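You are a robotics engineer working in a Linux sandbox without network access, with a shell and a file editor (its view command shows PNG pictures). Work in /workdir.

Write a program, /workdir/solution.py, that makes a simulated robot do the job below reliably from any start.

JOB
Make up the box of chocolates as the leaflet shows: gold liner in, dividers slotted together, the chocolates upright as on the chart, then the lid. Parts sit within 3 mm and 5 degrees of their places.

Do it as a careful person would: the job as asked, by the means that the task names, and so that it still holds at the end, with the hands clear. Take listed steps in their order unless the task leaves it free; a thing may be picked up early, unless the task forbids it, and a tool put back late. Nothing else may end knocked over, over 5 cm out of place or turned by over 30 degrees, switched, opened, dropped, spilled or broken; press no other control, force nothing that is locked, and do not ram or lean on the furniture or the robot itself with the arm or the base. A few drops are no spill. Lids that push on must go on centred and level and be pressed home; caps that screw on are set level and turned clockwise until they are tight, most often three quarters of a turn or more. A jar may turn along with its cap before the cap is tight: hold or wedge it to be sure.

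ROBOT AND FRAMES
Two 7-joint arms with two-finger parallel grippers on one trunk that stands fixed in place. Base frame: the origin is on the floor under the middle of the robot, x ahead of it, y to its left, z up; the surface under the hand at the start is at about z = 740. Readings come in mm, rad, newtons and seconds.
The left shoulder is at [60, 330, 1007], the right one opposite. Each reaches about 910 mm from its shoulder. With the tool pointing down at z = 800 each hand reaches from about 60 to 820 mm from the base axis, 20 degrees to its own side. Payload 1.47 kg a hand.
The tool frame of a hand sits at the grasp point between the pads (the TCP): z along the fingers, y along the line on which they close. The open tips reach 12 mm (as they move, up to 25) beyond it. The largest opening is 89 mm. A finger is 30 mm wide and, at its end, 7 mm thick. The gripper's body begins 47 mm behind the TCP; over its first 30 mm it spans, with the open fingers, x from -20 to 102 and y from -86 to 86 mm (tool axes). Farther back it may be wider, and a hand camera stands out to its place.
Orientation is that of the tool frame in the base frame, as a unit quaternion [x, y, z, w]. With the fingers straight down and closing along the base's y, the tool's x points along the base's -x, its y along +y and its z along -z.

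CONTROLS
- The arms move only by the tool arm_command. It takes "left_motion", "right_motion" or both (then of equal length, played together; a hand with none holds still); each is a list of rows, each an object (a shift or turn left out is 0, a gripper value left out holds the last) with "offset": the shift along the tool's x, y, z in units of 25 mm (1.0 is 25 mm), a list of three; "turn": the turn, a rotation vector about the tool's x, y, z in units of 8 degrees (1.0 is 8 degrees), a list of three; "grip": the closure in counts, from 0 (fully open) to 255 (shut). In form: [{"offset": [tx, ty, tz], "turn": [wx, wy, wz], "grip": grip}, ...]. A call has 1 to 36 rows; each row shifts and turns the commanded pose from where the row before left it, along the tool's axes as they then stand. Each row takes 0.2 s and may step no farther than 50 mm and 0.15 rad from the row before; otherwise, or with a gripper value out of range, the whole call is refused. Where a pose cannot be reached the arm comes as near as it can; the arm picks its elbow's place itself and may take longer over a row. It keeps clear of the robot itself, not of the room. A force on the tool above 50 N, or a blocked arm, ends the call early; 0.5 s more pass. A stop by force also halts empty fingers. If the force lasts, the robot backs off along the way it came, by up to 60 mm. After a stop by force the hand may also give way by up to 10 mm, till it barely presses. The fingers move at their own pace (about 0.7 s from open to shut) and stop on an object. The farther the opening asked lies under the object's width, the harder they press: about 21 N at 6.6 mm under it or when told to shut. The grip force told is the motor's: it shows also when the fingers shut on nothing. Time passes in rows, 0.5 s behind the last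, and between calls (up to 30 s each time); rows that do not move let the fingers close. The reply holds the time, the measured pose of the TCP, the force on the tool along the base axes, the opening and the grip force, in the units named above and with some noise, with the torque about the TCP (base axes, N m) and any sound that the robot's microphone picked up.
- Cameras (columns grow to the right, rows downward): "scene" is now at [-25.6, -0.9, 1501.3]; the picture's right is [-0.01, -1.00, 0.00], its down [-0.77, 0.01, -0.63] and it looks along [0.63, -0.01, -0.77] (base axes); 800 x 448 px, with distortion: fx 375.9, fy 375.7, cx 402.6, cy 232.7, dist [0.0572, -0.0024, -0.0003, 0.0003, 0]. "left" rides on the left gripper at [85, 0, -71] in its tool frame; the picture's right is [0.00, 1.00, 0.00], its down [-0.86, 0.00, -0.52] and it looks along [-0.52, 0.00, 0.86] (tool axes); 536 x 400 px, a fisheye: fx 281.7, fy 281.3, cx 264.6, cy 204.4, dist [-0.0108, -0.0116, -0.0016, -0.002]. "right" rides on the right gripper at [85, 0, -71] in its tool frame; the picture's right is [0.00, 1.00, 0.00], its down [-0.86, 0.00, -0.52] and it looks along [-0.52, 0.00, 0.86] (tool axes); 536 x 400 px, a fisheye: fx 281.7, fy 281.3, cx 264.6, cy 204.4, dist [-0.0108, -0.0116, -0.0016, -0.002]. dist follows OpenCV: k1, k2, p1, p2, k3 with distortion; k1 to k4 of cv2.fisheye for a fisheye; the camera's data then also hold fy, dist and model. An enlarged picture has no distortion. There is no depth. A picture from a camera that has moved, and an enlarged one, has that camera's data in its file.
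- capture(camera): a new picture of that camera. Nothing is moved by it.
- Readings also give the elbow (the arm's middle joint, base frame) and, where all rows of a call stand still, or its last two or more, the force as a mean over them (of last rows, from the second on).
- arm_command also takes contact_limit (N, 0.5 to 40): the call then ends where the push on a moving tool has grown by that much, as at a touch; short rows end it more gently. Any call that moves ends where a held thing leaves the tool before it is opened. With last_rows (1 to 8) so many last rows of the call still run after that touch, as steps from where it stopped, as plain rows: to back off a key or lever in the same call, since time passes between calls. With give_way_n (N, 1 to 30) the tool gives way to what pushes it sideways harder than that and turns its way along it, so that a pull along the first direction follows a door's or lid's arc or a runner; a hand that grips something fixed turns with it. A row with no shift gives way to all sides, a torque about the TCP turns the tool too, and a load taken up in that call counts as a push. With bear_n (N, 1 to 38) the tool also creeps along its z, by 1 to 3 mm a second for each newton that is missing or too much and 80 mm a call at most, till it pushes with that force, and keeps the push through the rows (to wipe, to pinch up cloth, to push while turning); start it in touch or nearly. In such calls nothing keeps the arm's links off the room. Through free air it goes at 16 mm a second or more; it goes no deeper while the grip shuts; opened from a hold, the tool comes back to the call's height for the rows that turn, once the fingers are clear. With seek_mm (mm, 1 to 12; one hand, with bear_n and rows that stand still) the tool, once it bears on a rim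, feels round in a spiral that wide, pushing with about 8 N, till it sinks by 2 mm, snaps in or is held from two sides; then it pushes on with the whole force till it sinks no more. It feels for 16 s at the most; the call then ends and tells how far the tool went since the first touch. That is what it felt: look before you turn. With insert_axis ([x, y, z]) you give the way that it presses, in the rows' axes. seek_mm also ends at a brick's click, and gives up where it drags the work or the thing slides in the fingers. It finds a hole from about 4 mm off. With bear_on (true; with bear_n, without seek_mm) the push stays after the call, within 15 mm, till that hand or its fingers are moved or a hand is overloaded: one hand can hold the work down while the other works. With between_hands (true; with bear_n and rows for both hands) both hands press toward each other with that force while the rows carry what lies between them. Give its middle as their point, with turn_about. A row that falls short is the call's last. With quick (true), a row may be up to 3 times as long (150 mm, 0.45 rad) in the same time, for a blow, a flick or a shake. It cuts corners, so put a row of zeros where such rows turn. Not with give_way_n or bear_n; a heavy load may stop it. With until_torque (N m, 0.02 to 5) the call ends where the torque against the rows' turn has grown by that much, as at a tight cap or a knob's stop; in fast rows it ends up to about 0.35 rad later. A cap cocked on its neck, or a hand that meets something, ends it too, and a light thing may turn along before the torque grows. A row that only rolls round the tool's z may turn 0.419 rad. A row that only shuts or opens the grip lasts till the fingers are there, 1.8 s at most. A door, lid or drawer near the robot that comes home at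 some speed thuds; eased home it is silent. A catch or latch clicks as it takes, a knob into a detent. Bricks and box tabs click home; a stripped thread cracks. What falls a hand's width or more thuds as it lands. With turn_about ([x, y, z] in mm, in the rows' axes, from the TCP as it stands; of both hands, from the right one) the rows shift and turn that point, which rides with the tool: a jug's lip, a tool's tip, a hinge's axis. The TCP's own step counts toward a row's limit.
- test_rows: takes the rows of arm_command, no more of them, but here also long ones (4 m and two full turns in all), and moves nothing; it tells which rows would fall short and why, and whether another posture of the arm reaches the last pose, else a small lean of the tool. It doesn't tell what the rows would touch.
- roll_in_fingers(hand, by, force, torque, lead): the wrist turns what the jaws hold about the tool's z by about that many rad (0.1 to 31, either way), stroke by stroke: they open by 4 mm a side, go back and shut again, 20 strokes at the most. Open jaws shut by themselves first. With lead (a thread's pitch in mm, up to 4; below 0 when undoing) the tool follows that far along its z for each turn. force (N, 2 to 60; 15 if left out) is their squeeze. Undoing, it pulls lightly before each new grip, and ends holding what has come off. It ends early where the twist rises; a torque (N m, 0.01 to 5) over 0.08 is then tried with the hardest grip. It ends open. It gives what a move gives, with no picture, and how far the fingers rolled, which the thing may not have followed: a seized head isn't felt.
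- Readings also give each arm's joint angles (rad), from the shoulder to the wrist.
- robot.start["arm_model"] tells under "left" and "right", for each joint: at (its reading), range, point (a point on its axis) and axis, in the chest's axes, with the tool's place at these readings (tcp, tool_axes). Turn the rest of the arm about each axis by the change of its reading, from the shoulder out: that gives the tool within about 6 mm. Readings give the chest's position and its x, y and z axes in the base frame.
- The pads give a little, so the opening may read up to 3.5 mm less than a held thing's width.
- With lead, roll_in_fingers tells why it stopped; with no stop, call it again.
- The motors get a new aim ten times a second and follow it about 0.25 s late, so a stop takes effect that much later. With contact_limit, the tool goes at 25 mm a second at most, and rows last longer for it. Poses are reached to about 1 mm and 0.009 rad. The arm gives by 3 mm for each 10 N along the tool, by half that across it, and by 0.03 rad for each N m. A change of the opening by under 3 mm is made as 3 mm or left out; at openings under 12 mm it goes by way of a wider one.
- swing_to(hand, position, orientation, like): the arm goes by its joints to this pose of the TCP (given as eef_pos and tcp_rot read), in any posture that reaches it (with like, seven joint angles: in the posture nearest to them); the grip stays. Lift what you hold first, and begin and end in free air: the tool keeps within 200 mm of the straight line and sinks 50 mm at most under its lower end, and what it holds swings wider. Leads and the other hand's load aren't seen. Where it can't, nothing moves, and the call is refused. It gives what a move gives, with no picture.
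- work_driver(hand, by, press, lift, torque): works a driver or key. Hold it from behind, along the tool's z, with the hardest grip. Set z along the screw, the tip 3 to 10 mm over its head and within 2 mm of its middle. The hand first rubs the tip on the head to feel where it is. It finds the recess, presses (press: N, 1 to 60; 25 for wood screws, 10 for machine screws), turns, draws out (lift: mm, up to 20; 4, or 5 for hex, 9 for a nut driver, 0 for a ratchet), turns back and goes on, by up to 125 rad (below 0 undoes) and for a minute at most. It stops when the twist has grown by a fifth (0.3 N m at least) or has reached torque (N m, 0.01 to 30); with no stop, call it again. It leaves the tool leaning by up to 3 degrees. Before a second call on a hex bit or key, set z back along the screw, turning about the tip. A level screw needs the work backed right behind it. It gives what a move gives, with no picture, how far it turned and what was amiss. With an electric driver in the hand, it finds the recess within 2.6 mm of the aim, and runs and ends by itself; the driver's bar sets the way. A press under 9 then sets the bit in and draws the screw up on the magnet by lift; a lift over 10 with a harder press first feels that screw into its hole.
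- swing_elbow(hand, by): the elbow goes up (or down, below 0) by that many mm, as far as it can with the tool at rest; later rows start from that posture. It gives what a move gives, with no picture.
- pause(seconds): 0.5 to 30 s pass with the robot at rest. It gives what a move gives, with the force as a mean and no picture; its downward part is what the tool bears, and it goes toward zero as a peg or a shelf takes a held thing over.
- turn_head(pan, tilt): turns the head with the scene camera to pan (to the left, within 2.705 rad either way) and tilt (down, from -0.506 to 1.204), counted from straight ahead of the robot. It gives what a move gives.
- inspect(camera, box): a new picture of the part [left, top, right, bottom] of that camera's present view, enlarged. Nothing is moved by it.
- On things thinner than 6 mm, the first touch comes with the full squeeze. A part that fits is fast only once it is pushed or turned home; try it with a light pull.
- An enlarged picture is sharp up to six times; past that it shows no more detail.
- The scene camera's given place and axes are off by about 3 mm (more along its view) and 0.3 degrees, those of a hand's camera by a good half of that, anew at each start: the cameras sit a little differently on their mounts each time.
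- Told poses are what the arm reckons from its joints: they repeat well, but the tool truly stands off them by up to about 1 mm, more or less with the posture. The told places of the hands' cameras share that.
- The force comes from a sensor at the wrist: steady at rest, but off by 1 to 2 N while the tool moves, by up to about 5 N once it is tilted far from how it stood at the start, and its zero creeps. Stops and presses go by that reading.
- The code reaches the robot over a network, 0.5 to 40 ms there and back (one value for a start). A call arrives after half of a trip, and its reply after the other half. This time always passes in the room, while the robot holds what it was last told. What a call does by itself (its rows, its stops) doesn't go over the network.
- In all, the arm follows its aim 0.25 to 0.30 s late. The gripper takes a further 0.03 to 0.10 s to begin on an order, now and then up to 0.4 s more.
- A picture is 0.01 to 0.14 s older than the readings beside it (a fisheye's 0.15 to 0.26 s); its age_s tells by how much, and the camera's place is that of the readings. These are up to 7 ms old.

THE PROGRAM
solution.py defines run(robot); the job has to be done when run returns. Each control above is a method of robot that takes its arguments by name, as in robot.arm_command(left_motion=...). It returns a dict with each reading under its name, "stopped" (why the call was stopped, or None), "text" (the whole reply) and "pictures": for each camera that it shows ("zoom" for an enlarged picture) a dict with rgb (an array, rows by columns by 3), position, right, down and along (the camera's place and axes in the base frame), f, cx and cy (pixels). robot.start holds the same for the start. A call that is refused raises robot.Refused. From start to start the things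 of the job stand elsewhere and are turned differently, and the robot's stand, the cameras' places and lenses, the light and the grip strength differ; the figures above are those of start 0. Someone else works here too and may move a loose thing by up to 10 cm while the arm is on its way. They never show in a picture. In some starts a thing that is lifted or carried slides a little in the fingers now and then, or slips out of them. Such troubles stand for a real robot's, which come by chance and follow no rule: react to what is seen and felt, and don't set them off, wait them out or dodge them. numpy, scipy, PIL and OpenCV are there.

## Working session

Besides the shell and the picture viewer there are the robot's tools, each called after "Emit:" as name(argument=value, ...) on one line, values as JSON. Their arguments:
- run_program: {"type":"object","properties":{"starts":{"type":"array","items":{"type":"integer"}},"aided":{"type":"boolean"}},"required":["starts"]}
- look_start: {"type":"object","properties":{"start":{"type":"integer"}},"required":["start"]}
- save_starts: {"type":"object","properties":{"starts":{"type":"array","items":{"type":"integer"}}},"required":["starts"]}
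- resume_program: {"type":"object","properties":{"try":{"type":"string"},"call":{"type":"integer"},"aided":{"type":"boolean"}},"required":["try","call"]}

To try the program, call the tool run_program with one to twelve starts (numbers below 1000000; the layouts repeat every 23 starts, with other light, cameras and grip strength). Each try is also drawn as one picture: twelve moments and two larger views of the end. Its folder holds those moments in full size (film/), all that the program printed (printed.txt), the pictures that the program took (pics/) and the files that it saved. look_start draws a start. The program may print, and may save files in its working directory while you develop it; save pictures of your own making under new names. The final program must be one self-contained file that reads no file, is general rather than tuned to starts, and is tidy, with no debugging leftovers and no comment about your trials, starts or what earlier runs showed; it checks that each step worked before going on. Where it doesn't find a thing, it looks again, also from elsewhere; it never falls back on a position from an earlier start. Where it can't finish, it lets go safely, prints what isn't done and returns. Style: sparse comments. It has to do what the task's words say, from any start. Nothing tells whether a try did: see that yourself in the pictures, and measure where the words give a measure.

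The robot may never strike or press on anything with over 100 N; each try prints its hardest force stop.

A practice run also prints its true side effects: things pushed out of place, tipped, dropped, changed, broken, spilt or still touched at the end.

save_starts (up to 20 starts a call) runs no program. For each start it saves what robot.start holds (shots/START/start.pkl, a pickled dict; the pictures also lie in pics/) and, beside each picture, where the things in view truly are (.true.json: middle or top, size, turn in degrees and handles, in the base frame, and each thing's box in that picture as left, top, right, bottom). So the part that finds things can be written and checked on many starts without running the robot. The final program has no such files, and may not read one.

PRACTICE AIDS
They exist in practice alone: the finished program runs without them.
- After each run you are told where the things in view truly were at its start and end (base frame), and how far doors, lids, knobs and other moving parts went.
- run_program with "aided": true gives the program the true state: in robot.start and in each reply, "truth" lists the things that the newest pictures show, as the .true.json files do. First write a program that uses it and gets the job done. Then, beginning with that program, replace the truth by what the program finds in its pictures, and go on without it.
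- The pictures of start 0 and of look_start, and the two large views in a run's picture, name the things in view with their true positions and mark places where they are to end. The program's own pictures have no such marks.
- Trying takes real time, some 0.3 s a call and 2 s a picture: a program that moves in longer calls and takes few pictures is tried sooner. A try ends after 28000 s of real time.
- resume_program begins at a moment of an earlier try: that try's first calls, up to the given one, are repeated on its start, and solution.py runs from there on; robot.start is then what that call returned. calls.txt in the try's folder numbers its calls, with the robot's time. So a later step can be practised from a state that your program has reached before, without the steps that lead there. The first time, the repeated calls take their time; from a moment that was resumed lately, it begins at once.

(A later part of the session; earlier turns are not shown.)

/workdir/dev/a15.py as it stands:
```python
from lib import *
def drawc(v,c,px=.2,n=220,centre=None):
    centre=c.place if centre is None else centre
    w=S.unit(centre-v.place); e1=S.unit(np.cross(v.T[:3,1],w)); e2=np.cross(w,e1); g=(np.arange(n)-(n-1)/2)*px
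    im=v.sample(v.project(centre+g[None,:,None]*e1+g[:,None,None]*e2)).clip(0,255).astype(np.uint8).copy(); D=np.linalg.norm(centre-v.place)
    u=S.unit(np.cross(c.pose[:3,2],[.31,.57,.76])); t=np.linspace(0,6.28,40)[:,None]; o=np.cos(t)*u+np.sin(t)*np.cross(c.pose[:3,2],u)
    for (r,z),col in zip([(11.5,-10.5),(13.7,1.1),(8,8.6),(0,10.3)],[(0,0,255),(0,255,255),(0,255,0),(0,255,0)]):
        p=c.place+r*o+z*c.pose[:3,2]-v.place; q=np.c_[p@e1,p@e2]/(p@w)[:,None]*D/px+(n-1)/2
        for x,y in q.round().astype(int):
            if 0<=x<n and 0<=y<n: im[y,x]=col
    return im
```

Emit:
run_program(starts=[104,105,106,107,108,109,110,111,112,113,114,115])

```text
start 104: the program ran to its end; ended at 755 s after 566 calls; force stops 0; side effects: cb lid is still touched; picture: runs/025_start104/film.png
truly, at the start (base frame, mm): red box bottom middle [438.0, -38.0, 752.0], turned -86.0 degrees; gold liner middle [737.0, 230.0, 758.0], turned -90.0 degrees; long divider middle [620.0, -280.0, 762.0], turned -90.0 degrees; long divider middle [650.0, -280.0, 762.0], turned -90.0 degrees; short divider middle [530.0, -280.0, 762.0], turned -90.0 degrees; short divider middle [560.0, -280.0, 762.0], turned -90.0 degrees; short divider middle [590.0, -280.0, 762.0], turned -90.0 degrees; raspberry chocolate middle [613.0, 205.0, 758.0], turned 133.0 degrees; white chocolate middle [363.0, 230.0, 750.0], turned -30.0 degrees; green tea chocolate middle [570.0, 46.0, 758.0], turned -106.0 degrees; dark chocolate middle [560.0, 375.0, 758.0], turned -90.0 degrees; gold foil chocolate middle [476.0, 86.0, 758.0], turned 36.0 degrees; strawberry chocolate middle [537.0, 242.0, 758.0], turned 118.0 degrees; strawberry chocolate middle [450.0, 239.0,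 750.0], turned 178.0 degrees; gold foil chocolate middle [761.0, 70.0, 760.0], turned 156.0 degrees; dark chocolate middle [649.0, 380.0, 758.0], turned 83.0 degrees
truly, at the end (base frame, mm): red box bottom middle [368.0, 1.0, 746.0], turned -90.0 degrees; gold liner middle [369.0, 1.0, 753.0], turned -90.0 degrees; long divider middle [390.0, 2.0, 755.0], turned -90.0 degrees; long divider middle [348.0, 1.0, 755.0], turned -90.0 degrees; short divider middle [369.0, 2.0, 755.0], turned -179.0 degrees; short divider middle [370.0, -40.0, 755.0], turned -180.0 degrees; short divider middle [369.0, 43.0, 755.0], turned -179.0 degrees; raspberry chocolate middle [412.0, 65.0, 756.0], turned 106.0 degrees; white chocolate middle [412.0, 24.0, 756.0], turned -47.0 degrees; green tea chocolate middle [412.0, -21.0, 756.0], turned -125.0 degrees; dark chocolate middle [327.0, 64.0, 756.0], turned -140.0 degrees; gold foil chocolate middle [369.0, 66.0, 756.0], turned 62.0 degrees; strawberry chocolate middle [370.0, -20.0, 756.0], turned 79.0 degrees; strawberry chocolate middle [370.0, 21.0, 756.0], turned 143.0 degrees; gold foil chocolate middle [370.0, -63.0, 756.0], turned 140.0 degrees; dark chocolate middle [411.0, -61.0, 756.0], turned 27.0 degrees

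start 105: the program ran to its end; ended at 898 s after 702 calls; force stops 0; side effects: cb lid is still touched; picture: runs/025_start105/film.png
truly, at the start (base frame, mm): red box bottom middle [635.0, -120.0, 754.0], turned -90.0 degrees; gold liner middle [787.0, 130.0, 758.0], turned -90.0 degrees; long divider middle [670.0, -380.0, 762.0], turned -90.0 degrees; long divider middle [700.0, -380.0, 762.0], turned -90.0 degrees; short divider middle [580.0, -380.0, 762.0], turned -90.0 degrees; short divider middle [610.0, -380.0, 762.0], turned -90.0 degrees; short divider middle [640.0, -380.0, 762.0], turned -90.0 degrees; raspberry chocolate middle [610.0, 63.0, 758.0], turned -90.0 degrees; white chocolate middle [397.0, 149.0, 750.0], turned -98.0 degrees; green tea chocolate middle [591.0, 11.0, 758.0], turned 168.0 degrees; dark chocolate middle [560.0, 290.0, 758.0], turned -36.0 degrees; gold foil chocolate middle [530.0, -92.0, 758.0], turned 57.0 degrees; strawberry chocolate middle [595.0, 146.0, 758.0], turned 0.0 degrees; strawberry chocolate middle [668.0, 137.0, 758.0], turned -115.0 degrees; gold foil chocolate middle [781.0, -114.0, 760.0], turned -25.0 degrees; dark chocolate middle [748.0, 271.0, 758.0], turned -134.0 degrees
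truly, at the end (base frame, mm): red box bottom middle [421.0, -18.0, 746.0], turned -90.0 degrees; gold liner middle [421.0, -18.0, 753.0], turned -90.0 degrees; long divider middle [442.0, -18.0, 755.0], turned 90.0 degrees; long divider middle [699.0, -380.0, 762.0], turned -90.0 degrees; short divider middle [421.0, -18.0, 755.0], turned 0.0 degrees; short divider middle [421.0, -61.0, 755.0], turned 0.0 degrees; short divider middle [614.0, -334.0, 769.0], turned -80.0 degrees; raspberry chocolate middle [464.0, 43.0, 756.0], turned -93.0 degrees; white chocolate middle [380.0, -40.0, 756.0], turned -120.0 degrees; green tea chocolate middle [464.0, -40.0, 756.0], turned 153.0 degrees; dark chocolate middle [379.0, 44.0, 756.0], turned -67.0 degrees; gold foil chocolate middle [422.0, -81.0, 756.0], turned 69.0 degrees; strawberry chocolate middle [422.0, 3.0, 756.0], turned -29.0 degrees; strawberry chocolate middle [423.0, -40.0, 756.0], turned -146.0 degrees; dark chocolate middle [464.0, -81.0, 756.0], turned -174.0 degrees; green tea chocolate middle [381.0, 2.0, 756.0], turned -109.0 degrees

start 106: the program ran to its end; ended at 618 s after 471 calls; force stops 0; side effects: none; picture: runs/025_start106/film.png
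truly, at the start (base frame, mm): red box bottom middle [620.0, 82.0, 754.0], turned -77.0 degrees; gold liner middle [787.0, 330.0, 758.0], turned -90.0 degrees; long divider middle [670.0, -180.0, 762.0], turned -90.0 degrees; long divider middle [700.0, -180.0, 762.0], turned -90.0 degrees; short divider middle [580.0, -180.0, 762.0], turned -90.0 degrees; short divider middle [610.0, -180.0, 762.0], turned -90.0 degrees; short divider middle [640.0, -180.0, 762.0], turned -90.0 degrees; raspberry chocolate middle [580.0, 272.0, 758.0], turned -122.0 degrees; white chocolate middle [668.0, 428.0, 758.0], turned -176.0 degrees; green tea chocolate middle [462.0, 126.0, 750.0], turned 117.0 degrees; dark chocolate middle [610.0, 475.0, 758.0], turned -90.0 degrees; gold foil chocolate middle [463.0, 70.0, 750.0], turned 30.0 degrees; strawberry chocolate middle [580.0, 330.0, 758.0], turned -109.0 degrees; strawberry chocolate middle [515.0, 457.0, 755.0], turned 34.0 degrees; gold foil chocolate middle [799.0, 188.0, 758.0], turned -39.0 degrees; dark chocolate middle [763.0, 483.0, 758.0], turned -25.0 degrees
truly, at the end (base frame, mm): red box bottom middle [434.0, -55.0, 746.0], turned -90.0 degrees; gold liner middle [435.0, -55.0, 753.0], turned 90.0 degrees; long divider middle [414.0, -55.0, 755.0], turned -90.0 degrees; long divider middle [456.0, -55.0, 755.0], turned -90.0 degrees; short divider middle [435.0, -54.0, 755.0], turned -180.0 degrees; short divider middle [434.0, -12.0, 755.0], turned -180.0 degrees; short divider middle [435.0, -96.0, 755.0], turned 180.0 degrees; raspberry chocolate middle [394.0, -118.0, 756.0], turned -172.0 degrees; white chocolate middle [668.0, 428.0, 758.0], turned -176.0 degrees; green tea chocolate middle [394.0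, -33.0, 756.0], turned 112.0 degrees; dark chocolate middle [610.0, 475.0, 758.0], turned -90.0 degrees; gold foil chocolate middle [435.0, 8.0, 756.0], turned 22.0 degrees; strawberry chocolate middle [436.0, -34.0, 756.0], turned -151.0 degrees; strawberry chocolate middle [436.0, -76.0, 756.0], turned 73.0 degrees; gold foil chocolate middle [435.0, -119.0, 756.0], turned -19.0 degrees; dark chocolate middle [763.0, 483.0, 758.0], turned -25.0 degrees

start 107: the program ran to its end; ended at 761 s after 576 calls; force stops 0; side effects: cb lid is still touched; picture: runs/025_start107/film.png
truly, at the start (base frame, mm): red box bottom middle [585.0, -1.0, 756.0], turned 69.0 degrees; gold liner middle [737.0, 280.0, 758.0], turned -90.0 degrees; long divider middle [620.0, -230.0, 762.0], turned -90.0 degrees; long divider middle [650.0, -230.0, 762.0], turned -90.0 degrees; short divider middle [530.0, -230.0, 762.0], turned -90.0 degrees; short divider middle [560.0, -230.0, 762.0], turned -90.0 degrees; short divider middle [590.0, -230.0, 762.0], turned -90.0 degrees; raspberry chocolate middle [506.0, 225.0, 758.0], turned -23.0 degrees; white chocolate middle [477.0, 352.0, 758.0], turned 125.0 degrees; green tea chocolate middle [589.0, 261.0, 758.0], turned -52.0 degrees; dark chocolate middle [499.0, 438.0, 758.0], turned 139.0 degrees; gold foil chocolate middle [367.0, 84.0, 750.0], turned 90.0 degrees; strawberry chocolate middle [556.0, 357.0, 758.0], turned 98.0 degrees; strawberry chocolate middle [496.0, 292.0, 758.0], turned -122.0 degrees; gold foil chocolate middle [775.0, 8.0, 760.0], turned -34.0 degrees; dark chocolate middle [597.0, 444.0, 758.0], turned 78.0 degrees
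truly, at the end (base frame, mm): red box bottom middle [568.0, 0.0, 754.0], turned 90.0 degrees; gold liner middle [568.0, 0.0, 761.0], turned -90.0 degrees; long divider middle [589.0, -1.0, 763.0], turned -90.0 degrees; long divider middle [547.0, 0.0, 763.0], turned -90.0 degrees; short divider middle [568.0, 0.0, 763.0], turned 180.0 degrees; short divider middle [569.0, -43.0, 763.0], turned 180.0 degrees; short divider middle [568.0, 42.0, 763.0], turned 179.0 degrees; raspberry chocolate middle [527.0, -63.0, 764.0], turned -55.0 degrees; white chocolate middle [527.0, -21.0, 764.0], turned 87.0 degrees; green tea chocolate middle [612.0, -22.0, 764.0], turned -82.0 degrees; dark chocolate middle [526.0, 63.0, 764.0], turned 95.0 degrees; gold foil chocolate middle [568.0, -64.0, 764.0], turned 91.0 degrees; strawberry chocolate middle [569.0, -22.0, 764.0], turned 65.0 degrees; strawberry chocolate middle [570.0, 21.0, 764.0], turned -152.0 degrees; dark chocolate middle [610.0, -64.0, 764.0], turned 45.0 degrees; green tea chocolate middle [528.0, 21.0, 764.0], turned -2.0 degrees

start 108: the program ran to its end; ended at 787 s after 593 calls; force stops 0; side effects: cb lid is still touched; picture: runs/025_start108/film.png
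truly, at the start (base frame, mm): red box bottom middle [635.0, -20.0, 754.0], turned -90.0 degrees; gold liner middle [787.0, 230.0, 758.0], turned -90.0 degrees; long divider middle [670.0, -280.0, 762.0], turned -90.0 degrees; long divider middle [700.0, -280.0, 762.0], turned -90.0 degrees; short divider middle [580.0, -280.0, 762.0], turned -90.0 degrees; short divider middle [610.0, -280.0, 762.0], turned -90.0 degrees; short divider middle [640.0, -280.0, 762.0], turned -90.0 degrees; raspberry chocolate middle [536.0, 153.0, 758.0], turned 164.0 degrees; white chocolate middle [611.0, 358.0, 758.0], turned 0.0 degrees; green tea chocolate middle [473.0, 132.0, 750.0], turned -127.0 degrees; dark chocolate middle [565.0, 395.0, 758.0], turned 94.0 degrees; gold foil chocolate middle [585.0, 211.0, 758.0], turned -81.0 degrees; strawberry chocolate middle [559.0, 327.0, 758.0], turned 64.0 degrees; strawberry chocolate middle [673.0, 246.0, 758.0], turned 137.0 degrees; gold foil chocolate middle [802.0, -5.0, 760.0], turned 122.0 degrees; dark chocolate middle [670.0, 375.0, 758.0], turned -90.0 degrees
truly, at the end (base frame, mm): red box bottom middle [434.0, -66.0, 746.0], turned -90.0 degrees; gold liner middle [434.0, -65.0, 753.0], turned -90.0 degrees; long divider middle [455.0, -65.0, 755.0], turned -90.0 degrees; long divider middle [413.0, -65.0, 755.0], turned -90.0 degrees; short divider middle [435.0, -65.0, 755.0], turned 180.0 degrees; short divider middle [434.0, -107.0, 755.0], turned 180.0 degrees; short divider middle [434.0, -23.0, 755.0], turned 180.0 degrees; raspberry chocolate middle [478.0, -2.0, 756.0], turned 145.0 degrees; white chocolate middle [393.0, -87.0, 756.0], turned -55.0 degrees; green tea chocolate middle [478.0,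 -87.0, 756.0], turned -151.0 degrees; dark chocolate middle [393.0, -1.0, 756.0], turned 37.0 degrees; gold foil chocolate middle [435.0, -3.0, 756.0], turned -109.0 degrees; strawberry chocolate middle [435.0, -87.0, 756.0], turned 15.0 degrees; strawberry chocolate middle [435.0, -45.0, 756.0], turned 98.0 degrees; dark chocolate middle [477.0, -129.0, 756.0], turned -142.0 degrees; green tea chocolate middle [392.0, -42.0, 756.0], turned 77.0 degrees

start 109: the program ran to its end; ended at 971 s after 780 calls; force stops 0; side effects: cb green is still touched; picture: runs/025_start109/film.png
truly, at the start (base frame, mm): red box bottom middle [603.0, 21.0, 754.0], turned -26.0 degrees; gold liner middle [787.0, 280.0, 758.0], turned -90.0 degrees; long divider middle [670.0, -230.0, 762.0], turned -90.0 degrees; long divider middle [700.0, -230.0, 762.0], turned -90.0 degrees; short divider middle [580.0, -230.0, 762.0], turned -90.0 degrees; short divider middle [610.0, -230.0, 762.0], turned -90.0 degrees; short divider middle [640.0, -230.0, 762.0], turned -90.0 degrees; raspberry chocolate middle [564.0, 150.0, 758.0], turned 90.0 degrees; white chocolate middle [546.0, 320.0, 758.0], turned -65.0 degrees; green tea chocolate middle [534.0, 250.0, 758.0], turned 131.0 degrees; dark chocolate middle [551.0, 450.0, 758.0], turned -169.0 degrees; gold foil chocolate middle [612.0, 270.0, 758.0], turned 154.0 degrees; strawberry chocolate middle [538.0, 381.0, 758.0], turned 86.0 degrees; strawberry chocolate middle [640.0, 326.0, 758.0], turned -85.0 degrees; gold foil chocolate middle [780.0, -87.0, 758.0], turned 46.0 degrees; dark chocolate middle [768.0, 414.0, 758.0], turned 155.0 degrees
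truly, at the end (base frame, mm): red box bottom middle [438.0, -83.0, 746.0], turned -89.0 degrees; gold liner middle [438.0, -84.0, 753.0], turned -89.0 degrees; long divider middle [695.0, -267.0, 769.0], turned -90.0 degrees; long divider middle [699.0, -230.0, 762.0], turned -91.0 degrees; short divider middle [439.0, -95.0, 747.0], turned -180.0 degrees; short divider middle [439.0, -126.0, 755.0], turned -179.0 degrees; short divider middle [651.0, -230.0, 761.0], turned -91.0 degrees; raspberry chocolate middle [479.0, -24.0, 756.0], turned 65.0 degrees; white chocolate middle [546.0, 320.0, 758.0], turned -65.0 degrees; green tea chocolate middle [485.0, -109.0, 781.0], turned 79.0 degrees; dark chocolate middle [551.0, 450.0, 758.0], turned -169.0 degrees; gold foil chocolate middle [612.0, 270.0, 758.0], turned 154.0 degrees; strawberry chocolate middle [538.0, 381.0, 758.0], turned 86.0 degrees; strawberry chocolate middle [640.0, 326.0, 758.0], turned -85.0 degrees; gold foil chocolate middle [437.0, -21.0, 756.0], turned 4.0 degrees; dark chocolate middle [768.0, 414.0, 758.0], turned 155.0 degrees

start 110: the program ran to its end; ended at 536 s after 419 calls; force stops 0; side effects: none; picture: runs/025_start110/film.png
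truly, at the start (base frame, mm): red box bottom middle [635.0, 30.0, 754.0], turned -90.0 degrees; gold liner middle [787.0, 280.0, 758.0], turned -90.0 degrees; long divider middle [670.0, -230.0, 762.0], turned -90.0 degrees; long divider middle [700.0, -230.0, 762.0], turned -90.0 degrees; short divider middle [580.0, -230.0, 762.0], turned -90.0 degrees; short divider middle [610.0, -230.0, 762.0], turned -90.0 degrees; short divider middle [640.0, -230.0, 762.0], turned -90.0 degrees; raspberry chocolate middle [408.0, 219.0, 750.0], turned 153.0 degrees; white chocolate middle [512.0, 346.0, 754.0], turned 33.0 degrees; green tea chocolate middle [649.0, 259.0, 758.0], turned -126.0 degrees; dark chocolate middle [610.0, 425.0, 758.0], turned -90.0 degrees; gold foil chocolate middle [422.0, 48.0, 750.0], turned 76.0 degrees; strawberry chocolate middle [512.0, 415.0, 754.0], turned -143.0 degrees; strawberry chocolate middle [589.0, 308.0, 758.0], turned -43.0 degrees; gold foil chocolate middle [735.0, 93.0, 760.0], turned 107.0 degrees; dark chocolate middle [793.0, 398.0, 758.0], turned -52.0 degrees
truly, at the end (base frame, mm): red box bottom middle [434.0, -78.0, 746.0], turned -90.0 degrees; gold liner middle [439.0, -73.0, 763.0], turned -91.0 degrees; long divider middle [460.0, -74.0, 765.0], turned -91.0 degrees; long divider middle [418.0, -73.0, 765.0], turned -91.0 degrees; short divider middle [440.0, -74.0, 765.0], turned 179.0 degrees; short divider middle [439.0, -115.0, 765.0], turned 179.0 degrees; short divider middle [440.0, -31.0, 765.0], turned 179.0 degrees; raspberry chocolate middle [483.0, -12.0, 766.0], turned 134.0 degrees; white chocolate middle [512.0, 346.0, 754.0], turned 33.0 degrees; green tea chocolate middle [649.0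, 259.0, 758.0], turned -126.0 degrees; dark chocolate middle [610.0, 425.0, 758.0], turned -90.0 degrees; gold foil chocolate middle [439.0, -9.0, 766.0], turned 70.0 degrees; strawberry chocolate middle [512.0, 415.0, 754.0], turned -143.0 degrees; strawberry chocolate middle [589.0, 308.0, 758.0], turned -43.0 degrees; gold foil chocolate middle [735.0, 93.0, 760.0], turned 107.0 degrees; dark chocolate middle [793.0, 398.0, 758.0], turned -52.0 degrees

start 111: the program ran to its end; ended at 409 s after 301 calls; force stops 0; side effects: none; picture: runs/025_start111/film.png
truly, at the start (base frame, mm): red box bottom middle [544.0, -52.0, 753.0], turned 174.0 degrees; gold liner middle [926.0, 276.0, 758.0], turned 178.0 degrees; long divider middle [720.0, -280.0, 762.0], turned -90.0 degrees; long divider middle [750.0, -280.0, 762.0], turned -90.0 degrees; short divider middle [630.0, -280.0, 762.0], turned -90.0 degrees; short divider middle [660.0, -280.0, 762.0], turned -90.0 degrees; short divider middle [690.0, -280.0, 762.0], turned -90.0 degrees; raspberry chocolate middle [595.0, 67.0, 758.0], turned 151.0 degrees; white chocolate middle [586.0, 294.0, 758.0], turned -76.0 degrees; green tea chocolate middle [703.0, 111.0, 758.0], turned 80.0 degrees; dark chocolate middle [625.0, 397.0, 758.0], turned 67.0 degrees; gold foil chocolate middle [702.0, 170.0, 758.0], turned 90.0 degrees; strawberry chocolate middle [639.0, 341.0, 758.0], turned -10.0 degrees; strawberry chocolate middle [708.0, 331.0, 758.0], turned 61.0 degrees; gold foil chocolate middle [790.0, -62.0, 760.0], turned -55.0 degrees; dark chocolate middle [764.0, 398.0, 758.0], turned -115.0 degrees
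truly, at the end (base frame, mm): red box bottom middle [453.0, -5.0, 746.0], turned -90.0 degrees; gold liner middle [453.0, -5.0, 753.0], turned 90.0 degrees; long divider middle [474.0, -4.0, 755.0], turned -90.0 degrees; long divider middle [432.0, -4.0, 755.0], turned -90.0 degrees; short divider middle [454.0, -4.0, 755.0], turned 180.0 degrees; short divider middle [453.0, -46.0, 755.0], turned 180.0 degrees; short divider middle [454.0, 38.0, 755.0], turned -180.0 degrees; raspberry chocolate middle [497.0, 60.0, 756.0], turned 160.0 degrees; white chocolate middle [586.0, 294.0, 758.0], turned -76.0 degrees; green tea chocolate middle [413.0, 16.0, 756.0], turned 59.0 degrees; dark chocolate middle [625.0, 397.0, 758.0], turned 67.0 degrees; gold foil chocolate middle [702.0, 170.0, 758.0], turned 90.0 degrees; strawberry chocolate middle [639.0, 341.0, 758.0], turned -10.0 degrees; strawberry chocolate middle [708.0, 331.0, 758.0], turned 61.0 degrees; gold foil chocolate middle [790.0, -62.0, 760.0], turned -55.0 degrees; dark chocolate middle [764.0, 398.0, 758.0], turned -115.0 degrees

start 112: the program ran to its end; ended at 993 s after 707 calls; force stops 0; side effects: cb lid is still touched; picture: runs/025_start112/film.png
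truly, at the start (base frame, mm): red box bottom middle [430.0, -83.0, 752.0], turned -174.0 degrees; gold liner middle [797.0, 270.0, 758.0], turned -23.0 degrees; long divider middle [620.0, -330.0, 762.0], turned -90.0 degrees; long divider middle [650.0, -330.0, 762.0], turned -90.0 degrees; short divider middle [530.0, -330.0, 762.0], turned -90.0 degrees; short divider middle [560.0, -330.0, 762.0], turned -90.0 degrees; short divider middle [590.0, -330.0, 762.0], turned -90.0 degrees; raspberry chocolate middle [622.0, 165.0, 758.0], turned 18.0 degrees; white chocolate middle [437.0, 211.0, 750.0], turned -152.0 degrees; green tea chocolate middle [463.0, 116.0, 754.0], turned 158.0 degrees; dark chocolate middle [560.0, 325.0, 758.0], turned -90.0 degrees; gold foil chocolate middle [491.0, 67.0, 758.0], turned 169.0 degrees; strawberry chocolate middle [462.0, 318.0, 754.0], turned 15.0 degrees; strawberry chocolate middle [544.0, 193.0, 758.0], turned 64.0 degrees; gold foil chocolate middle [733.0, 30.0, 760.0], turned -108.0 degrees; dark chocolate middle [654.0, 333.0, 758.0], turned 172.0 degrees
truly, at the end (base frame, mm): red box bottom middle [380.0, -71.0, 746.0], turned -90.0 degrees; gold liner middle [380.0, -71.0, 753.0], turned -90.0 degrees; long divider middle [402.0, -71.0, 755.0], turned -90.0 degrees; long divider middle [360.0, -71.0, 755.0], turned 90.0 degrees; short divider middle [381.0, -71.0, 755.0], turned 180.0 degrees; short divider middle [558.0, -330.0, 762.0], turned -90.0 degrees; short divider middle [381.0, -29.0, 755.0], turned 0.0 degrees; raspberry chocolate middle [339.0, -135.0, 756.0], turned -23.0 degrees; white chocolate middle [423.0, -51.0, 756.0], turned 178.0 degrees; green tea chocolate middle [423.0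, -93.0, 756.0], turned 117.0 degrees; dark chocolate middle [339.0, -8.0, 756.0], turned -125.0 degrees; gold foil chocolate middle [382.0, -7.0, 756.0], turned 174.0 degrees; strawberry chocolate middle [382.0, -93.0, 756.0], turned 4.0 degrees; strawberry chocolate middle [381.0, -51.0, 756.0], turned 29.0 degrees; gold foil chocolate middle [381.0, -135.0, 756.0], turned -137.0 degrees; dark chocolate middle [422.0, -133.0, 756.0], turned 124.0 degrees

start 113: the program ran to its end; ended at 916 s after 680 calls; force stops 0; side effects: cb lid is still touched; picture: runs/025_start113/film.png
truly, at the start (base frame, mm): red box bottom middle [599.0, -77.0, 754.0], turned -29.0 degrees; gold liner middle [837.0, 180.0, 758.0], turned -90.0 degrees; long divider middle [720.0, -330.0, 762.0], turned -90.0 degrees; long divider middle [750.0, -330.0, 762.0], turned -90.0 degrees; short divider middle [630.0, -330.0, 762.0], turned -90.0 degrees; short divider middle [660.0, -330.0, 762.0], turned -90.0 degrees; short divider middle [690.0, -330.0, 762.0], turned -90.0 degrees; raspberry chocolate middle [612.0, 166.0, 758.0], turned -57.0 degrees; white chocolate middle [546.0, 214.0, 750.0], turned -10.0 degrees; green tea chocolate middle [563.0, 65.0, 754.0], turned 66.0 degrees; dark chocolate middle [606.0, 355.0, 758.0], turned 114.0 degrees; gold foil chocolate middle [621.0, 111.0, 758.0], turned -45.0 degrees; strawberry chocolate middle [657.0, 254.0, 758.0], turned 3.0 degrees; strawberry chocolate middle [607.0, 301.0, 758.0], turned 87.0 degrees; gold foil chocolate middle [863.0, -161.0, 760.0], turned -38.0 degrees; dark chocolate middle [797.0, 321.0, 758.0], turned 110.0 degrees
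truly, at the end (base frame, mm): red box bottom middle [453.0, -1.0, 746.0], turned 90.0 degrees; gold liner middle [453.0, -2.0, 753.0], turned -90.0 degrees; long divider middle [474.0, -2.0, 755.0], turned -91.0 degrees; long divider middle [432.0, -2.0, 755.0], turned -90.0 degrees; short divider middle [453.0, -2.0, 755.0], turned 180.0 degrees; short divider middle [452.0, -43.0, 755.0], turned 179.0 degrees; short divider middle [454.0, 40.0, 755.0], turned 179.0 degrees; raspberry chocolate middle [497.0, 61.0, 756.0], turned -71.0 degrees; white chocolate middle [496.0, 18.0, 756.0], turned -28.0 degrees; green tea chocolate middle [496.0, -22.0, 756.0], turned 96.0 degrees; dark chocolate middle [412.0, 62.0, 756.0], turned 71.0 degrees; gold foil chocolate middle [454.0, 60.0, 756.0], turned -65.0 degrees; strawberry chocolate middle [455.0, 19.0, 756.0], turned -26.0 degrees; strawberry chocolate middle [455.0, -22.0, 756.0], turned 45.0 degrees; gold foil chocolate middle [453.0, -64.0, 756.0], turned -20.0 degrees; dark chocolate middle [496.0, -66.0, 756.0], turned 71.0 degrees

start 114: the program ran to its end; ended at 968 s after 722 calls; force stops 0; side effects: cb lid is still touched; picture: runs/025_start114/film.png
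truly, at the start (base frame, mm): red box bottom middle [625.0, -42.0, 754.0], turned 1.0 degrees; gold liner middle [805.0, 291.0, 758.0], turned 18.0 degrees; long divider middle [670.0, -280.0, 762.0], turned -90.0 degrees; long divider middle [700.0, -280.0, 762.0], turned -90.0 degrees; short divider middle [580.0, -280.0, 762.0], turned -90.0 degrees; short divider middle [610.0, -280.0, 762.0], turned -90.0 degrees; short divider middle [640.0, -280.0, 762.0], turned -90.0 degrees; raspberry chocolate middle [587.0, 116.0, 758.0], turned -130.0 degrees; white chocolate middle [482.0, 297.0, 750.0], turned -25.0 degrees; green tea chocolate middle [611.0, 66.0, 758.0], turned 142.0 degrees; dark chocolate middle [585.0, 393.0, 758.0], turned 71.0 degrees; gold foil chocolate middle [495.0, 77.0, 750.0], turned 77.0 degrees; strawberry chocolate middle [664.0, 242.0, 758.0], turned -2.0 degrees; strawberry chocolate middle [561.0, 277.0, 758.0], turned 38.0 degrees; gold foil chocolate middle [743.0, 91.0, 758.0], turned -125.0 degrees; dark chocolate middle [670.0, 375.0, 758.0], turned -90.0 degrees
truly, at the end (base frame, mm): red box bottom middle [434.0, -47.0, 746.0], turned 90.0 degrees; gold liner middle [435.0, -47.0, 753.0], turned 90.0 degrees; long divider middle [456.0, -47.0, 755.0], turned -90.0 degrees; long divider middle [414.0, -47.0, 755.0], turned -90.0 degrees; short divider middle [494.0, -143.0, 753.0], turned -142.0 degrees; short divider middle [435.0, -89.0, 755.0], turned 180.0 degrees; short divider middle [435.0, -5.0, 755.0], turned 180.0 degrees; raspberry chocolate middle [478.0, 16.0, 756.0], turned -146.0 degrees; white chocolate middle [477.0, -26.0, 756.0], turned -63.0 degrees; green tea chocolate middle [478.0, -67.0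, 756.0], turned 138.0 degrees; dark chocolate middle [392.0, 16.0, 756.0], turned 33.0 degrees; gold foil chocolate middle [434.0, 18.0, 756.0], turned 78.0 degrees; strawberry chocolate middle [435.0, -69.0, 756.0], turned -43.0 degrees; strawberry chocolate middle [436.0, -27.0, 756.0], turned -2.0 degrees; gold foil chocolate middle [436.0, -110.0, 756.0], turned -165.0 degrees; dark chocolate middle [477.0, -110.0, 756.0], turned -141.0 degrees

start 115: the program ran to its end; ended at 748 s after 559 calls; force stops 0; side effects: cb lid is still touched; picture: runs/025_start115/film.png
truly, at the start (base frame, mm): red box bottom middle [499.0, 7.0, 753.0], turned 82.0 degrees; gold liner middle [787.0, 230.0, 758.0], turned -90.0 degrees; long divider middle [670.0, -280.0, 762.0], turned -90.0 degrees; long divider middle [700.0, -280.0, 762.0], turned -90.0 degrees; short divider middle [580.0, -280.0, 762.0], turned -90.0 degrees; short divider middle [610.0, -280.0, 762.0], turned -90.0 degrees; short divider middle [640.0, -280.0, 762.0], turned -90.0 degrees; raspberry chocolate middle [651.0, 54.0, 758.0], turned -113.0 degrees; white chocolate middle [516.0, 249.0, 755.0], turned 143.0 degrees; green tea chocolate middle [539.0, 163.0, 758.0], turned -77.0 degrees; dark chocolate middle [610.0, 375.0, 758.0], turned -90.0 degrees; gold foil chocolate middle [452.0, 161.0, 750.0], turned 92.0 degrees; strawberry chocolate middle [515.0, 341.0, 755.0], turned -76.0 degrees; strawberry chocolate middle [569.0, 318.0, 758.0], turned -116.0 degrees; gold foil chocolate middle [764.0, 14.0, 760.0], turned 50.0 degrees; dark chocolate middle [750.0, 384.0, 758.0], turned -42.0 degrees
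truly, at the end (base frame, mm): red box bottom middle [434.0, 1.0, 746.0], turned 90.0 degrees; gold liner middle [434.0, 1.0, 753.0], turned -90.0 degrees; long divider middle [455.0, 1.0, 755.0], turned -90.0 degrees; long divider middle [413.0, 1.0, 755.0], turned -90.0 degrees; short divider middle [434.0, 1.0, 755.0], turned 180.0 degrees; short divider middle [434.0, -41.0, 755.0], turned 180.0 degrees; short divider middle [435.0, 42.0, 755.0], turned 180.0 degrees; raspberry chocolate middle [478.0, 63.0, 756.0], turned -116.0 degrees; white chocolate middle [477.0, 21.0, 756.0], turned 115.0 degrees; green tea chocolate middle [477.0, -21.0, 756.0], turned -103.0 degrees; dark chocolate middle [391.0, 64.0, 756.0], turned -133.0 degrees; gold foil chocolate middle [436.0, 63.0, 756.0], turned 83.0 degrees; strawberry chocolate middle [435.0, -21.0, 756.0], turned -121.0 degrees; strawberry chocolate middle [435.0, 21.0, 756.0], turned -155.0 degrees; dark chocolate middle [476.0, -62.0, 756.0], turned -88.0 degrees; green tea chocolate middle [394.0, 22.0, 756.0], turned 39.0 degrees
```

```bash
cd /workdir; for d in runs/025_*; do echo "== $d $(tail -1 $d/log.txt)"; awk '/picked/{n++} /TROUBLE|Error|Refused/{print "  [pick " n "]", $0}' $d/log.txt | cut -c1-130 | head -12; done
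```

```text
== runs/025_start104   754 end, real 564 s
  [pick 23]   669   TROUBLE the box is not where it was
  [pick 24]   697   TROUBLE the box is not where it was
  [pick 25]   726   TROUBLE the box is not where it was
  [pick 26]   754   TROUBLE the box is not where it was
== runs/025_start105   897 end, real 676 s
  [pick 3]   172   TROUBLE the long divider slipped in the fingers
  [pick 3]   198   TROUBLE the long divider is not in the fingers
  [pick 3]   223   TROUBLE the long divider is not in the fingers
  [pick 3]   249   TROUBLE the long divider is not in the fingers
  [pick 6]   331   TROUBLE the short divider slipped in the fingers
  [pick 6]   347   TROUBLE the short divider is not where it was
  [pick 6]   363   TROUBLE the short divider is not where it was
  [pick 6]   379   TROUBLE the short divider is not where it was
  [pick 17]   646   TROUBLE no hand can take the chocolate
  [pick 23]   812   TROUBLE the box is not where it was
  [pick 24]   841   TROUBLE the box is not where it was
  [pick 25]   870   TROUBLE the box is not where it was
== runs/025_start106   618 end, real 457 s
  [pick 18]   524   TROUBLE the chocolate slipped in the fingers
  [pick 19]   565   TROUBLE a chocolate is not where it was
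  [pick 19]   582   TROUBLE a chocolate is not where it was
  [pick 19]   600   TROUBLE a chocolate is not where it was
  [pick 19]   618   TROUBLE a chocolate is not where it was
== runs/025_start107   760 end, real 573 s
  [pick 24]   671   TROUBLE the box is not where it was
  [pick 25]   700   TROUBLE the box is not where it was
  [pick 26]   730   TROUBLE the box is not where it was
  [pick 27]   760   TROUBLE the box is not where it was
== runs/025_start108   786 end, real 574 s
  [pick 25]   702   TROUBLE the box is not where it was
  [pick 26]   729   TROUBLE the box is not where it was
  [pick 27]   758   TROUBLE the box is not where it was
  [pick 28]   786   TROUBLE the box is not where it was
== runs/025_start109   971 end, real 823 s
  [pick 1]    85   TROUBLE the liner slipped in the fingers
  [pick 3]   247   TROUBLE the long divider doesn't go home
  [pick 4]   347   TROUBLE the long divider doesn't go home
  [pick 5]   433   TROUBLE the long divider doesn't go home
  [pick 6]   506   TROUBLE the long divider doesn't go home
  [pick 6]   526   TROUBLE the long divider is not where it was
  [pick 6]   546   TROUBLE the long divider slipped in the fingers
  [pick 6]   558   TROUBLE no hand can take the long divider
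  [pick 6]   568   TROUBLE no hand can take the long divider
  [pick 8]   655   TROUBLE the short divider slipped in the fingers
  [pick 8]   676   TROUBLE the short divider is not where it was
  [pick 8]   695   TROUBLE the short divider is not where it was
== runs/025_start110   536 end, real 435 s
  [pick 3]   217   TROUBLE the long divider doesn't go home
  [pick 11]   474   TROUBLE no hand can take the chocolate
  [pick 11]   495   TROUBLE no hand can take the chocolate
  [pick 11]   515   TROUBLE no hand can take the chocolate
  [pick 11]   536   TROUBLE no hand can take the chocolate
== runs/025_start111   408 end, real 309 s
  [pick 11]   353   TROUBLE a chocolate is not where it was
  [pick 11]   372   TROUBLE a chocolate is not where it was
  [pick 11]   390   TROUBLE a chocolate is not where it was
  [pick 11]   408   TROUBLE a chocolate is not where it was
== runs/025_start112   992 end, real 719 s
  [pick 5]   262   TROUBLE the short divider slipped in the fingers
  [pick 5]   291   TROUBLE the short divider is not in the fingers
  [pick 5]   326   TROUBLE the short divider is not in the fingers
  [pick 5]   356   TROUBLE the short divider is not in the fingers
  [pick 20]   762   TROUBLE the chocolate is not in the fingers
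  [pick 22]   818   TROUBLE the chocolate slipped in the fingers
  [pick 25]   905   TROUBLE the box is not where it was
  [pick 26]   934   TROUBLE the box is not where it was
  [pick 27]   963   TROUBLE the box is not where it was
  [pick 28]   992   TROUBLE the box is not where it was
== runs/025_start113   916 end, real 675 s
  [pick 2]   151   TROUBLE the liner doesn't go home
  [pick 19]   652   TROUBLE a chocolate is not where it was
  [pick 26]   830   TROUBLE the box is not where it was
  [pick 27]   858   TROUBLE the box is not where it was
  [pick 28]   886   TROUBLE the box is not where it was
  [pick 29]   916   TROUBLE the box is not where it was
== runs/025_start114   967 end, real 715 s
  [pick 5]   237   TROUBLE the short divider slipped in the fingers
  [pick 5]   254   TROUBLE the short divider is not where it was
  [pick 5]   270   TROUBLE the short divider is not where it was
  [pick 5]   286   TROUBLE the short divider is not where it was
  [pick 12]   527   TROUBLE the chocolate is not in the fingers
  [pick 14]   584   TROUBLE the chocolate slipped in the fingers
  [pick 22]   782   TROUBLE the chocolate slipped in the fingers
  [pick 25]   882   TROUBLE the box is not where it was
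  [pick 26]   910   TROUBLE the box is not where it was
  [pick 27]   939   TROUBLE the box is not where it was
  [pick 28]   967   TROUBLE the box is not where it was
== runs/025_start115   748 end, real 586 s
  [pick 8]   277   TROUBLE a chocolate is not where it was
  [pick 24]   664   TROUBLE the box is not where it was
  [pick 25]   691   TROUBLE the box is not where it was
  [pick 26]   718   TROUBLE the box is not where it was
  [pick 27]   748   TROUBLE the box is not where it was
```

```bash
cd /workdir && for d in runs/025_start{105,106,109,112,114}; do echo "== $d"; grep -B3 "TROUBLE.*slipped" $d/log.txt | sed 's/stopped in row \([0-9]*\) ([a-z]* hand): /row \1 /' | cut -c1-190 | grep -v "^--"; done | grep -v "fit #"
```

```text
== runs/025_start105
  172    stop right row 3 the held thing left the tool; the commanded pose is now the measured one [ 700.1 -379.4  809.8] F [-0.2 -0.2  0. ] w 0.0
  172   TROUBLE the long divider slipped in the fingers
  329   picked right w 1.9 N 23.3 split [-0.   -0.01  0.   -1.48] stretch 504 turn None
  331    stop right row 5 the held thing left the tool; the commanded pose is now the measured one [ 576.7 -265.8  817.4] F [-0.1 -0.3  0.1] w 0.0
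  331   TROUBLE the short divider slipped in the fingers
== runs/025_start106
  521   picked left w 26.5 N 7.8 split [ 0.   -0.28  0.   -0.27] stretch 333 turn 0.0
  521 set_aside
  524    stop left row 13 the held thing left the tool; the commanded pose is now the measured one [391.7 239.4 791.9] F [-0.2 -0.3  1.1] w 23.2
  524   TROUBLE the chocolate slipped in the fingers
== runs/025_start109
   85    stop left row 3 the held thing left the tool; the commanded pose is now the measured one [726.2 280.1 809. ] F [-0.3  0.2  0.2] w 0.0
   85   TROUBLE the liner slipped in the fingers
  536 look_round 11 box [437.84 -84.93 739.44] [ 0.59  0.74 90.54] board [694.74  30.03 740.  ] [-0.01  0.   -0.05]
  536 fit_divider long divider [ 695.55 -232.23  752.99]
  546   TROUBLE the long divider slipped in the fingers
  655    stop right row 3 the held thing left the tool; the commanded pose is now the measured one [ 639.8 -231.2  808.8] F [ 0.5 -0.4  0.1] w 0.0
  655   TROUBLE the short divider slipped in the fingers
== runs/025_start112
  262    stop right row 3 the held thing left the tool; the commanded pose is now the measured one [ 558.8 -330.1  810.7] F [-0.3  0.2 -0.1] w 0.0
  262   TROUBLE the short divider slipped in the fingers
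  814   picked left w 26.2 N 9.9 split [ 0. -0.  0. -0.] stretch 519 turn None
  818    stop left row 18 the held thing left the tool; the commanded pose is now the measured one [454.9 -74.2 811.3] F [0.6 0.6 0.4] w 24.0
  818   TROUBLE the chocolate slipped in the fingers
== runs/025_start114
  234   picked right w 1.9 N 19.8 split [-0.   -0.02  0.    1.47] stretch 444 turn None
  237    stop right row 10 the held thing left the tool; the commanded pose is now the measured one [ 471.2 -104.4  831.5] F [-0.2  0.1  0. ] w 0.0
  237   TROUBLE the short divider slipped in the fingers
  582   picked left w 26.4 N 9.5 split [ 0.   -0.    0.    0.11] stretch 428 turn None
  584    stop left row 6 the held thing left the tool; the commanded pose is now the measured one [521.  181.1 812.4] F [ 0.6 -0.3 -0.2] w 24.0
  584   TROUBLE the chocolate slipped in the fingers
  779   picked left w 26.9 N 7.1 split [ 0.   -0.    0.   -0.12] stretch 455 turn None
  782    stop left row 14 the held thing left the tool; the commanded pose is now the measured one [434.4  98.5 812.9] F [ 0.5 -0.4 -0.2] w 23.2
  782   TROUBLE the chocolate slipped in the fingers
```

View /workdir/runs/025_start114/film.png

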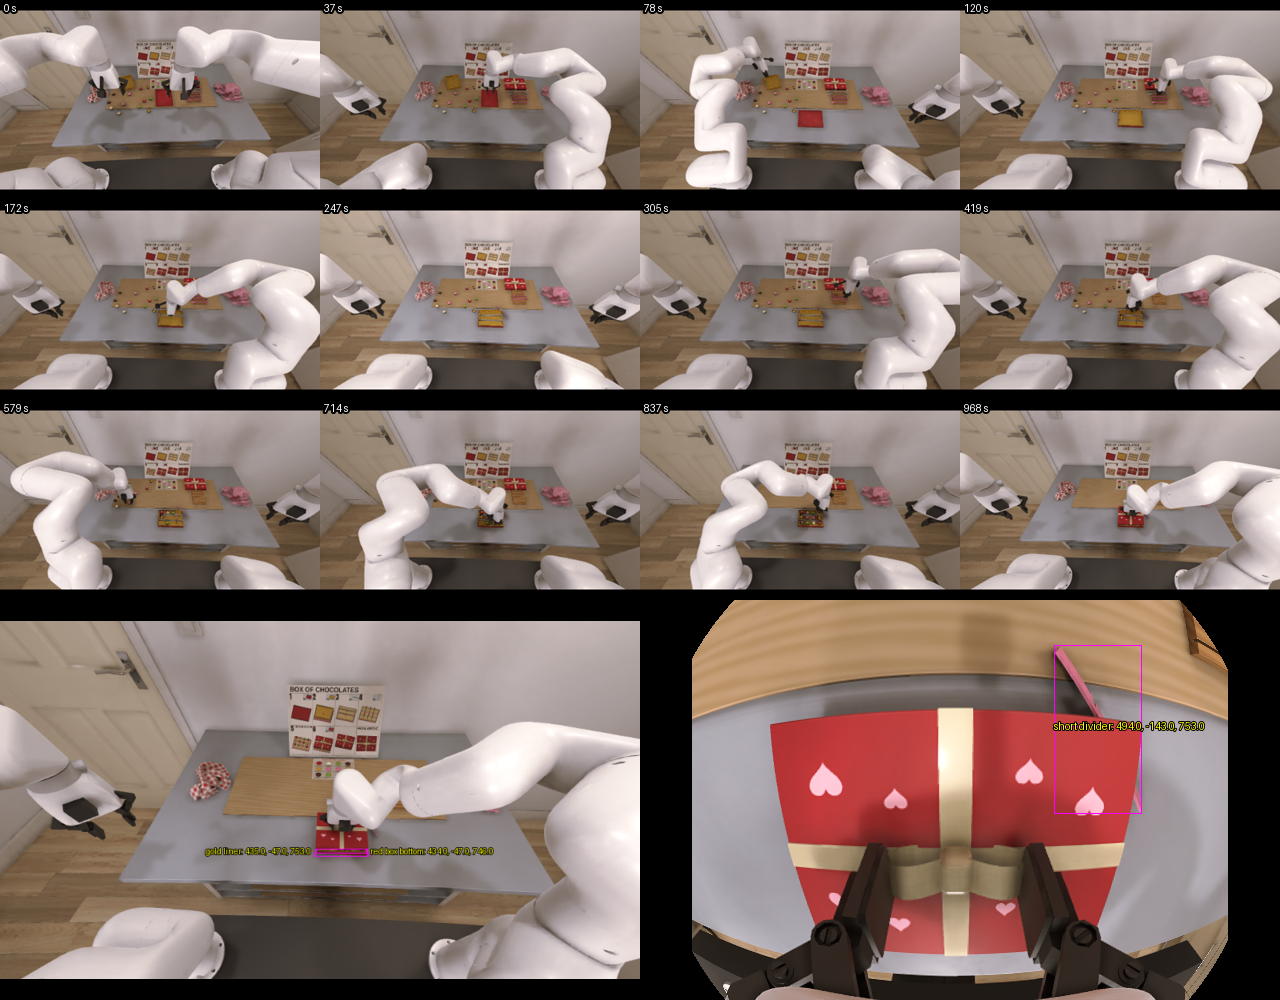

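```bash
cd /workdir
f() { sed -n "/$2/,/$3/p" runs/025_start$1/log.txt | sed 's/stopped in row \([0-9]*\) ([a-z]* hand): the force on the tool changed by as much as was asked; the commanded[^[]*/touch \1 /' | cut -c1-140 | head -$4; }; f 110 fit_liner fit_divider 30; echo; f 113 fit_liner TROUBLE 45 | grep -v "see_load\|sight_base"
```

```text
   61 fit_liner
   63    fit #6 see_base BOX [-0.25  0.16 -0.65] [-0.04 -0.   -0.15] q 1.0
   68    fit #7 sight_base BOX [-1.77 -0.95  0.01] [-0.02 -0.01  0.32] q 0.76
   72    fit #8 locate LINER [ 0.2  -6.11  2.57] [-0.33 -0.07 -0.45] q 0.89
   75    fit #9 locate LINER [-0.09  0.72  1.88] [-0.16  0.03  0.2 ] q 0.92
   75    fit #10 locate LINER [ 0.09 -0.68 -1.73] [-0.71 -0.22 -0.07] q 0.93
   86   picked left w 2.0 N 24.4 split [ 0.01  0.01 -0.   -1.5 ] stretch 595 turn None
   92    fit #11 see_load LINER [0.05 0.09 1.82] [-0.94  0.58 -0.03] q 0.98
   92    fit #12 sight_base BOX [ 0.21 -3.19  0.  ] [ 0.   -0.    0.27] q 0.74
   92   base now [ 1.97 -2.25 -0.01] [ 0.02  0.01 -0.05] 0.74
   93    fit #13 see_load LINER [0.04 0.01 0.03] [-0.12  0.03  0.05] q 0.99
   93    fit #14 sight_base BOX [-5.11 -0.94  0.  ] [ 0.   -0.    0.32] q 0.96
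   93   base now [-1.37 -2.22 -0.01] [ 0.04  0.01 -0.05] 0.96
   99    stop left touch 6 [372.8 -79.3 792.6] F [0.4 0.2 0.1] w 2.0
   99   lowered [-0.41  0.03  9.47] [0.25 0.17 0.09]
  103    fit #15 see_load LINER [-0.07  0.36  0.32] [ 0.89 -0.   -0.03] q 0.96
  103    fit #16 sight_base BOX [-0.35 -0.9   0.  ] [-0.   -0.    0.31] q 1.0
  103   base now [ 0.06 -2.19 -0.02] [ 0.05  0.02 -0.06] 1.0
  104    fit #17 see_load LINER [0.06 0.3  1.48] [ 0.48 -0.14 -0.1 ] q 0.93
  104    fit #18 sight_base BOX [ 0.15 -0.96  0.  ] [0.   0.   0.28] q 0.77
  104   base now [ 1.98 -2.21 -0.02] [ 0.07  0.03 -0.1 ] 0.77
  111    stop left touch 7 [373.9 -76.  792.4] F [0.3 0.2 0.6] w 2.0
  111   lowered [-0.16 -0.22  7.92] [-0.18 -0.47  0.02]
  114    fit #19 see_load LINER [ 0.05 -0.11  0.66] [ 0.63 -0.01 -0.05] q 0.94
  114    fit #20 sight_base BOX [-0.04 -0.87 -0.  ] [-0.    0.    0.37] q 0.72
  114   base now [ 3.71 -2.14 -0.03] [ 0.08  0.04 -0.06] 0.72
  116    fit #21 see_load LINER [-0.06  0.92 -0.43] [-0.14  0.1   0.06] q 0.96
  116    fit #22 sight_base BOX [-5.94 -1.04  0.  ] [ 0.   -0.    0.33] q 0.85
  116   base now [-0.45 -2.2  -0.03] [ 0.1   0.04 -0.05] 0.85
  121    stop left touch 16 [374.6 -77.8 783.1] F [0.3 0.  0.7] w 2.4

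   60 fit_liner
   68    fit #6 see_base BOX [-1.07  0.69 -0.99] [ 0.08  0.1  -0.1 ] q 1.0
   77    fit #8 locate LINER [-0.11  1.18 -0.21] [-0.04 -0.16  0.03] q 0.99
   81    fit #9 locate LINER [-2.45 -0.59  1.05] [ 0.03  0.11 -0.1 ] q 0.99
   81    fit #10 locate LINER [-0.05  0.19 -0.18] [0.01 0.11 0.02] q 0.81
   89   picked left w 2.1 N 24.7 split [ 0.   -0.45  0.    0.09] stretch 603 turn None
   94   base now [-0.11  0.67  0.01] [-0.01  0.    0.05] 0.84
   96   base now [0.08 0.13 0.01] [-0.01  0.   -0.03] 0.89
  102    trim True 7s [-0.03 -0.04 -0.04] [ 0.61  3.96 -1.26]
  104    stop left touch 5 [452.   85.3 793. ] F [-0.2  0.5 -0.3] w 2.1
  104   lowered [-0.09 -0.49 10.09] [-0.23  0.03  0.07]
  107   base now [0.1  0.37 0.01] [-0.01  0.   -0.22] 0.93
  108   base now [-0.08  0.88  0.01] [-0.01  0.   -0.05] 0.88
  118    trim True 10s [ 0.07  0.27 -0.24] [-3.78 -4.42  0.49]
  119    stop left touch 4 [452.8  85.4 794. ] F [-0.3  0.2  0.5] w 2.1
  119   lowered [-0.13  0.01 11.12] [ 0.14 -0.22 -0.03]
  122   base now [0.13 0.36 0.01] [-0.02  0.   -0.26] 0.85
  124   base now [0.12 0.36 0.01] [-0.02  0.   -0.25] 0.87
  128    stop left touch 4 [452.9  85.4 793.7] F [-0.1  0.3  0. ] w 2.1
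  128   lowered [-0.25 -0.46 11.17] [-0.3  -0.02  0.06]
  131   base now [-0.04  0.27  0.02] [-0.02  0.   -0.11] 0.87
  132   base now [-0.1   0.23  0.02] [-0.02  0.   -0.07] 0.86
  139    trim True 7s [0.27 0.2  0.42] [-3.78  3.    2.22]
  141    stop left touch 5 [452.6  85.1 793.4] F [-0.3  0.5  0. ] w 2.1
  141   lowered [-0.46  0.16 10.77] [-0.28 -0.22 -0.12]
  144   base now [-0.08  0.25  0.02] [-0.02  0.   -0.06] 0.83
```

```bash
cd /workdir && cat dev/f2.py dev/fv.py; sed -n "/fit_liner/,/fit_divider/p" runs/025_start113/log.txt | grep "see_load\|see_base\|lowered\|look_round" | cut -c1-120 | (head -7; echo ...; tail -7)
```

```text
from fv import *
ims=[]
for a in sys.argv[1:]:
    run,n=a.split(':'); d=getfit(run,n); T=d['result'][0]
    ims+=[overlay(S,v,[(getattr(S,d['shape']),T)],1.5,d['others']) for v in d['views']]
sheet(ims,2,'/workdir/dev/m1.png')
# fv.py RUN n n n : overlay of logged fits
from a15 import *
def getfit(run,n):
    d=pickle.load(open(glob.glob(f'/workdir/runs/{run}*/fits/{n}.pkl')[0],'rb'))
    for v in d['views']: v['rgb']=cv2.imdecode(v['rgb'],1)
    d['views']=[vload(v) for v in d['views']]
    d['others']=[(getattr(S,s) if isinstance(s,str) else S.Shape(s),p,m) for s,p,m in d.get('others',[])]
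    return d
if __name__=='__main__':
    ims=[]; big=False
    for n in sys.argv[2:]:
        d=getfit(sys.argv[1],n); T=d['result'][0]
        for v in d['views']:
            if d['shape']=='SWEET': im=drawc(v,S.Chocolate(T[:3,3],T[:3,2]),.25,240)
            else: im=overlay(S,v,[(getattr(S,d['shape']),T)],1,d['others']); big=True
            cv2.putText(im,n,(3,15),0,.5,(0,255,255),1); ims.append(im)
    sheet(ims,min(len(ims),3 if big else 6),'/workdir/dev/m1.png')
   68    fit #6 see_base BOX [-1.07  0.69 -0.99] [ 0.08  0.1  -0.1 ] q 1.0
   94    fit #11 see_load LINER [-0.54  0.13 -0.25] [ 1.8  -0.22  0.3 ] q 0.95
   96    fit #13 see_load LINER [-0.11  0.07 -0.03] [ 0.07 -0.02 -0.02] q 0.94
  104   lowered [-0.09 -0.49 10.09] [-0.23  0.03  0.07]
  107    fit #15 see_load LINER [0.11 0.08 0.02] [ 0.04 -0.01  0.08] q 0.95
  108    fit #17 see_load LINER [ 0.12  0.11 -0.36] [ 0.15 -0.02  0.05] q 0.95
  119   lowered [-0.13  0.01 11.12] [ 0.14 -0.22 -0.03]
...
```

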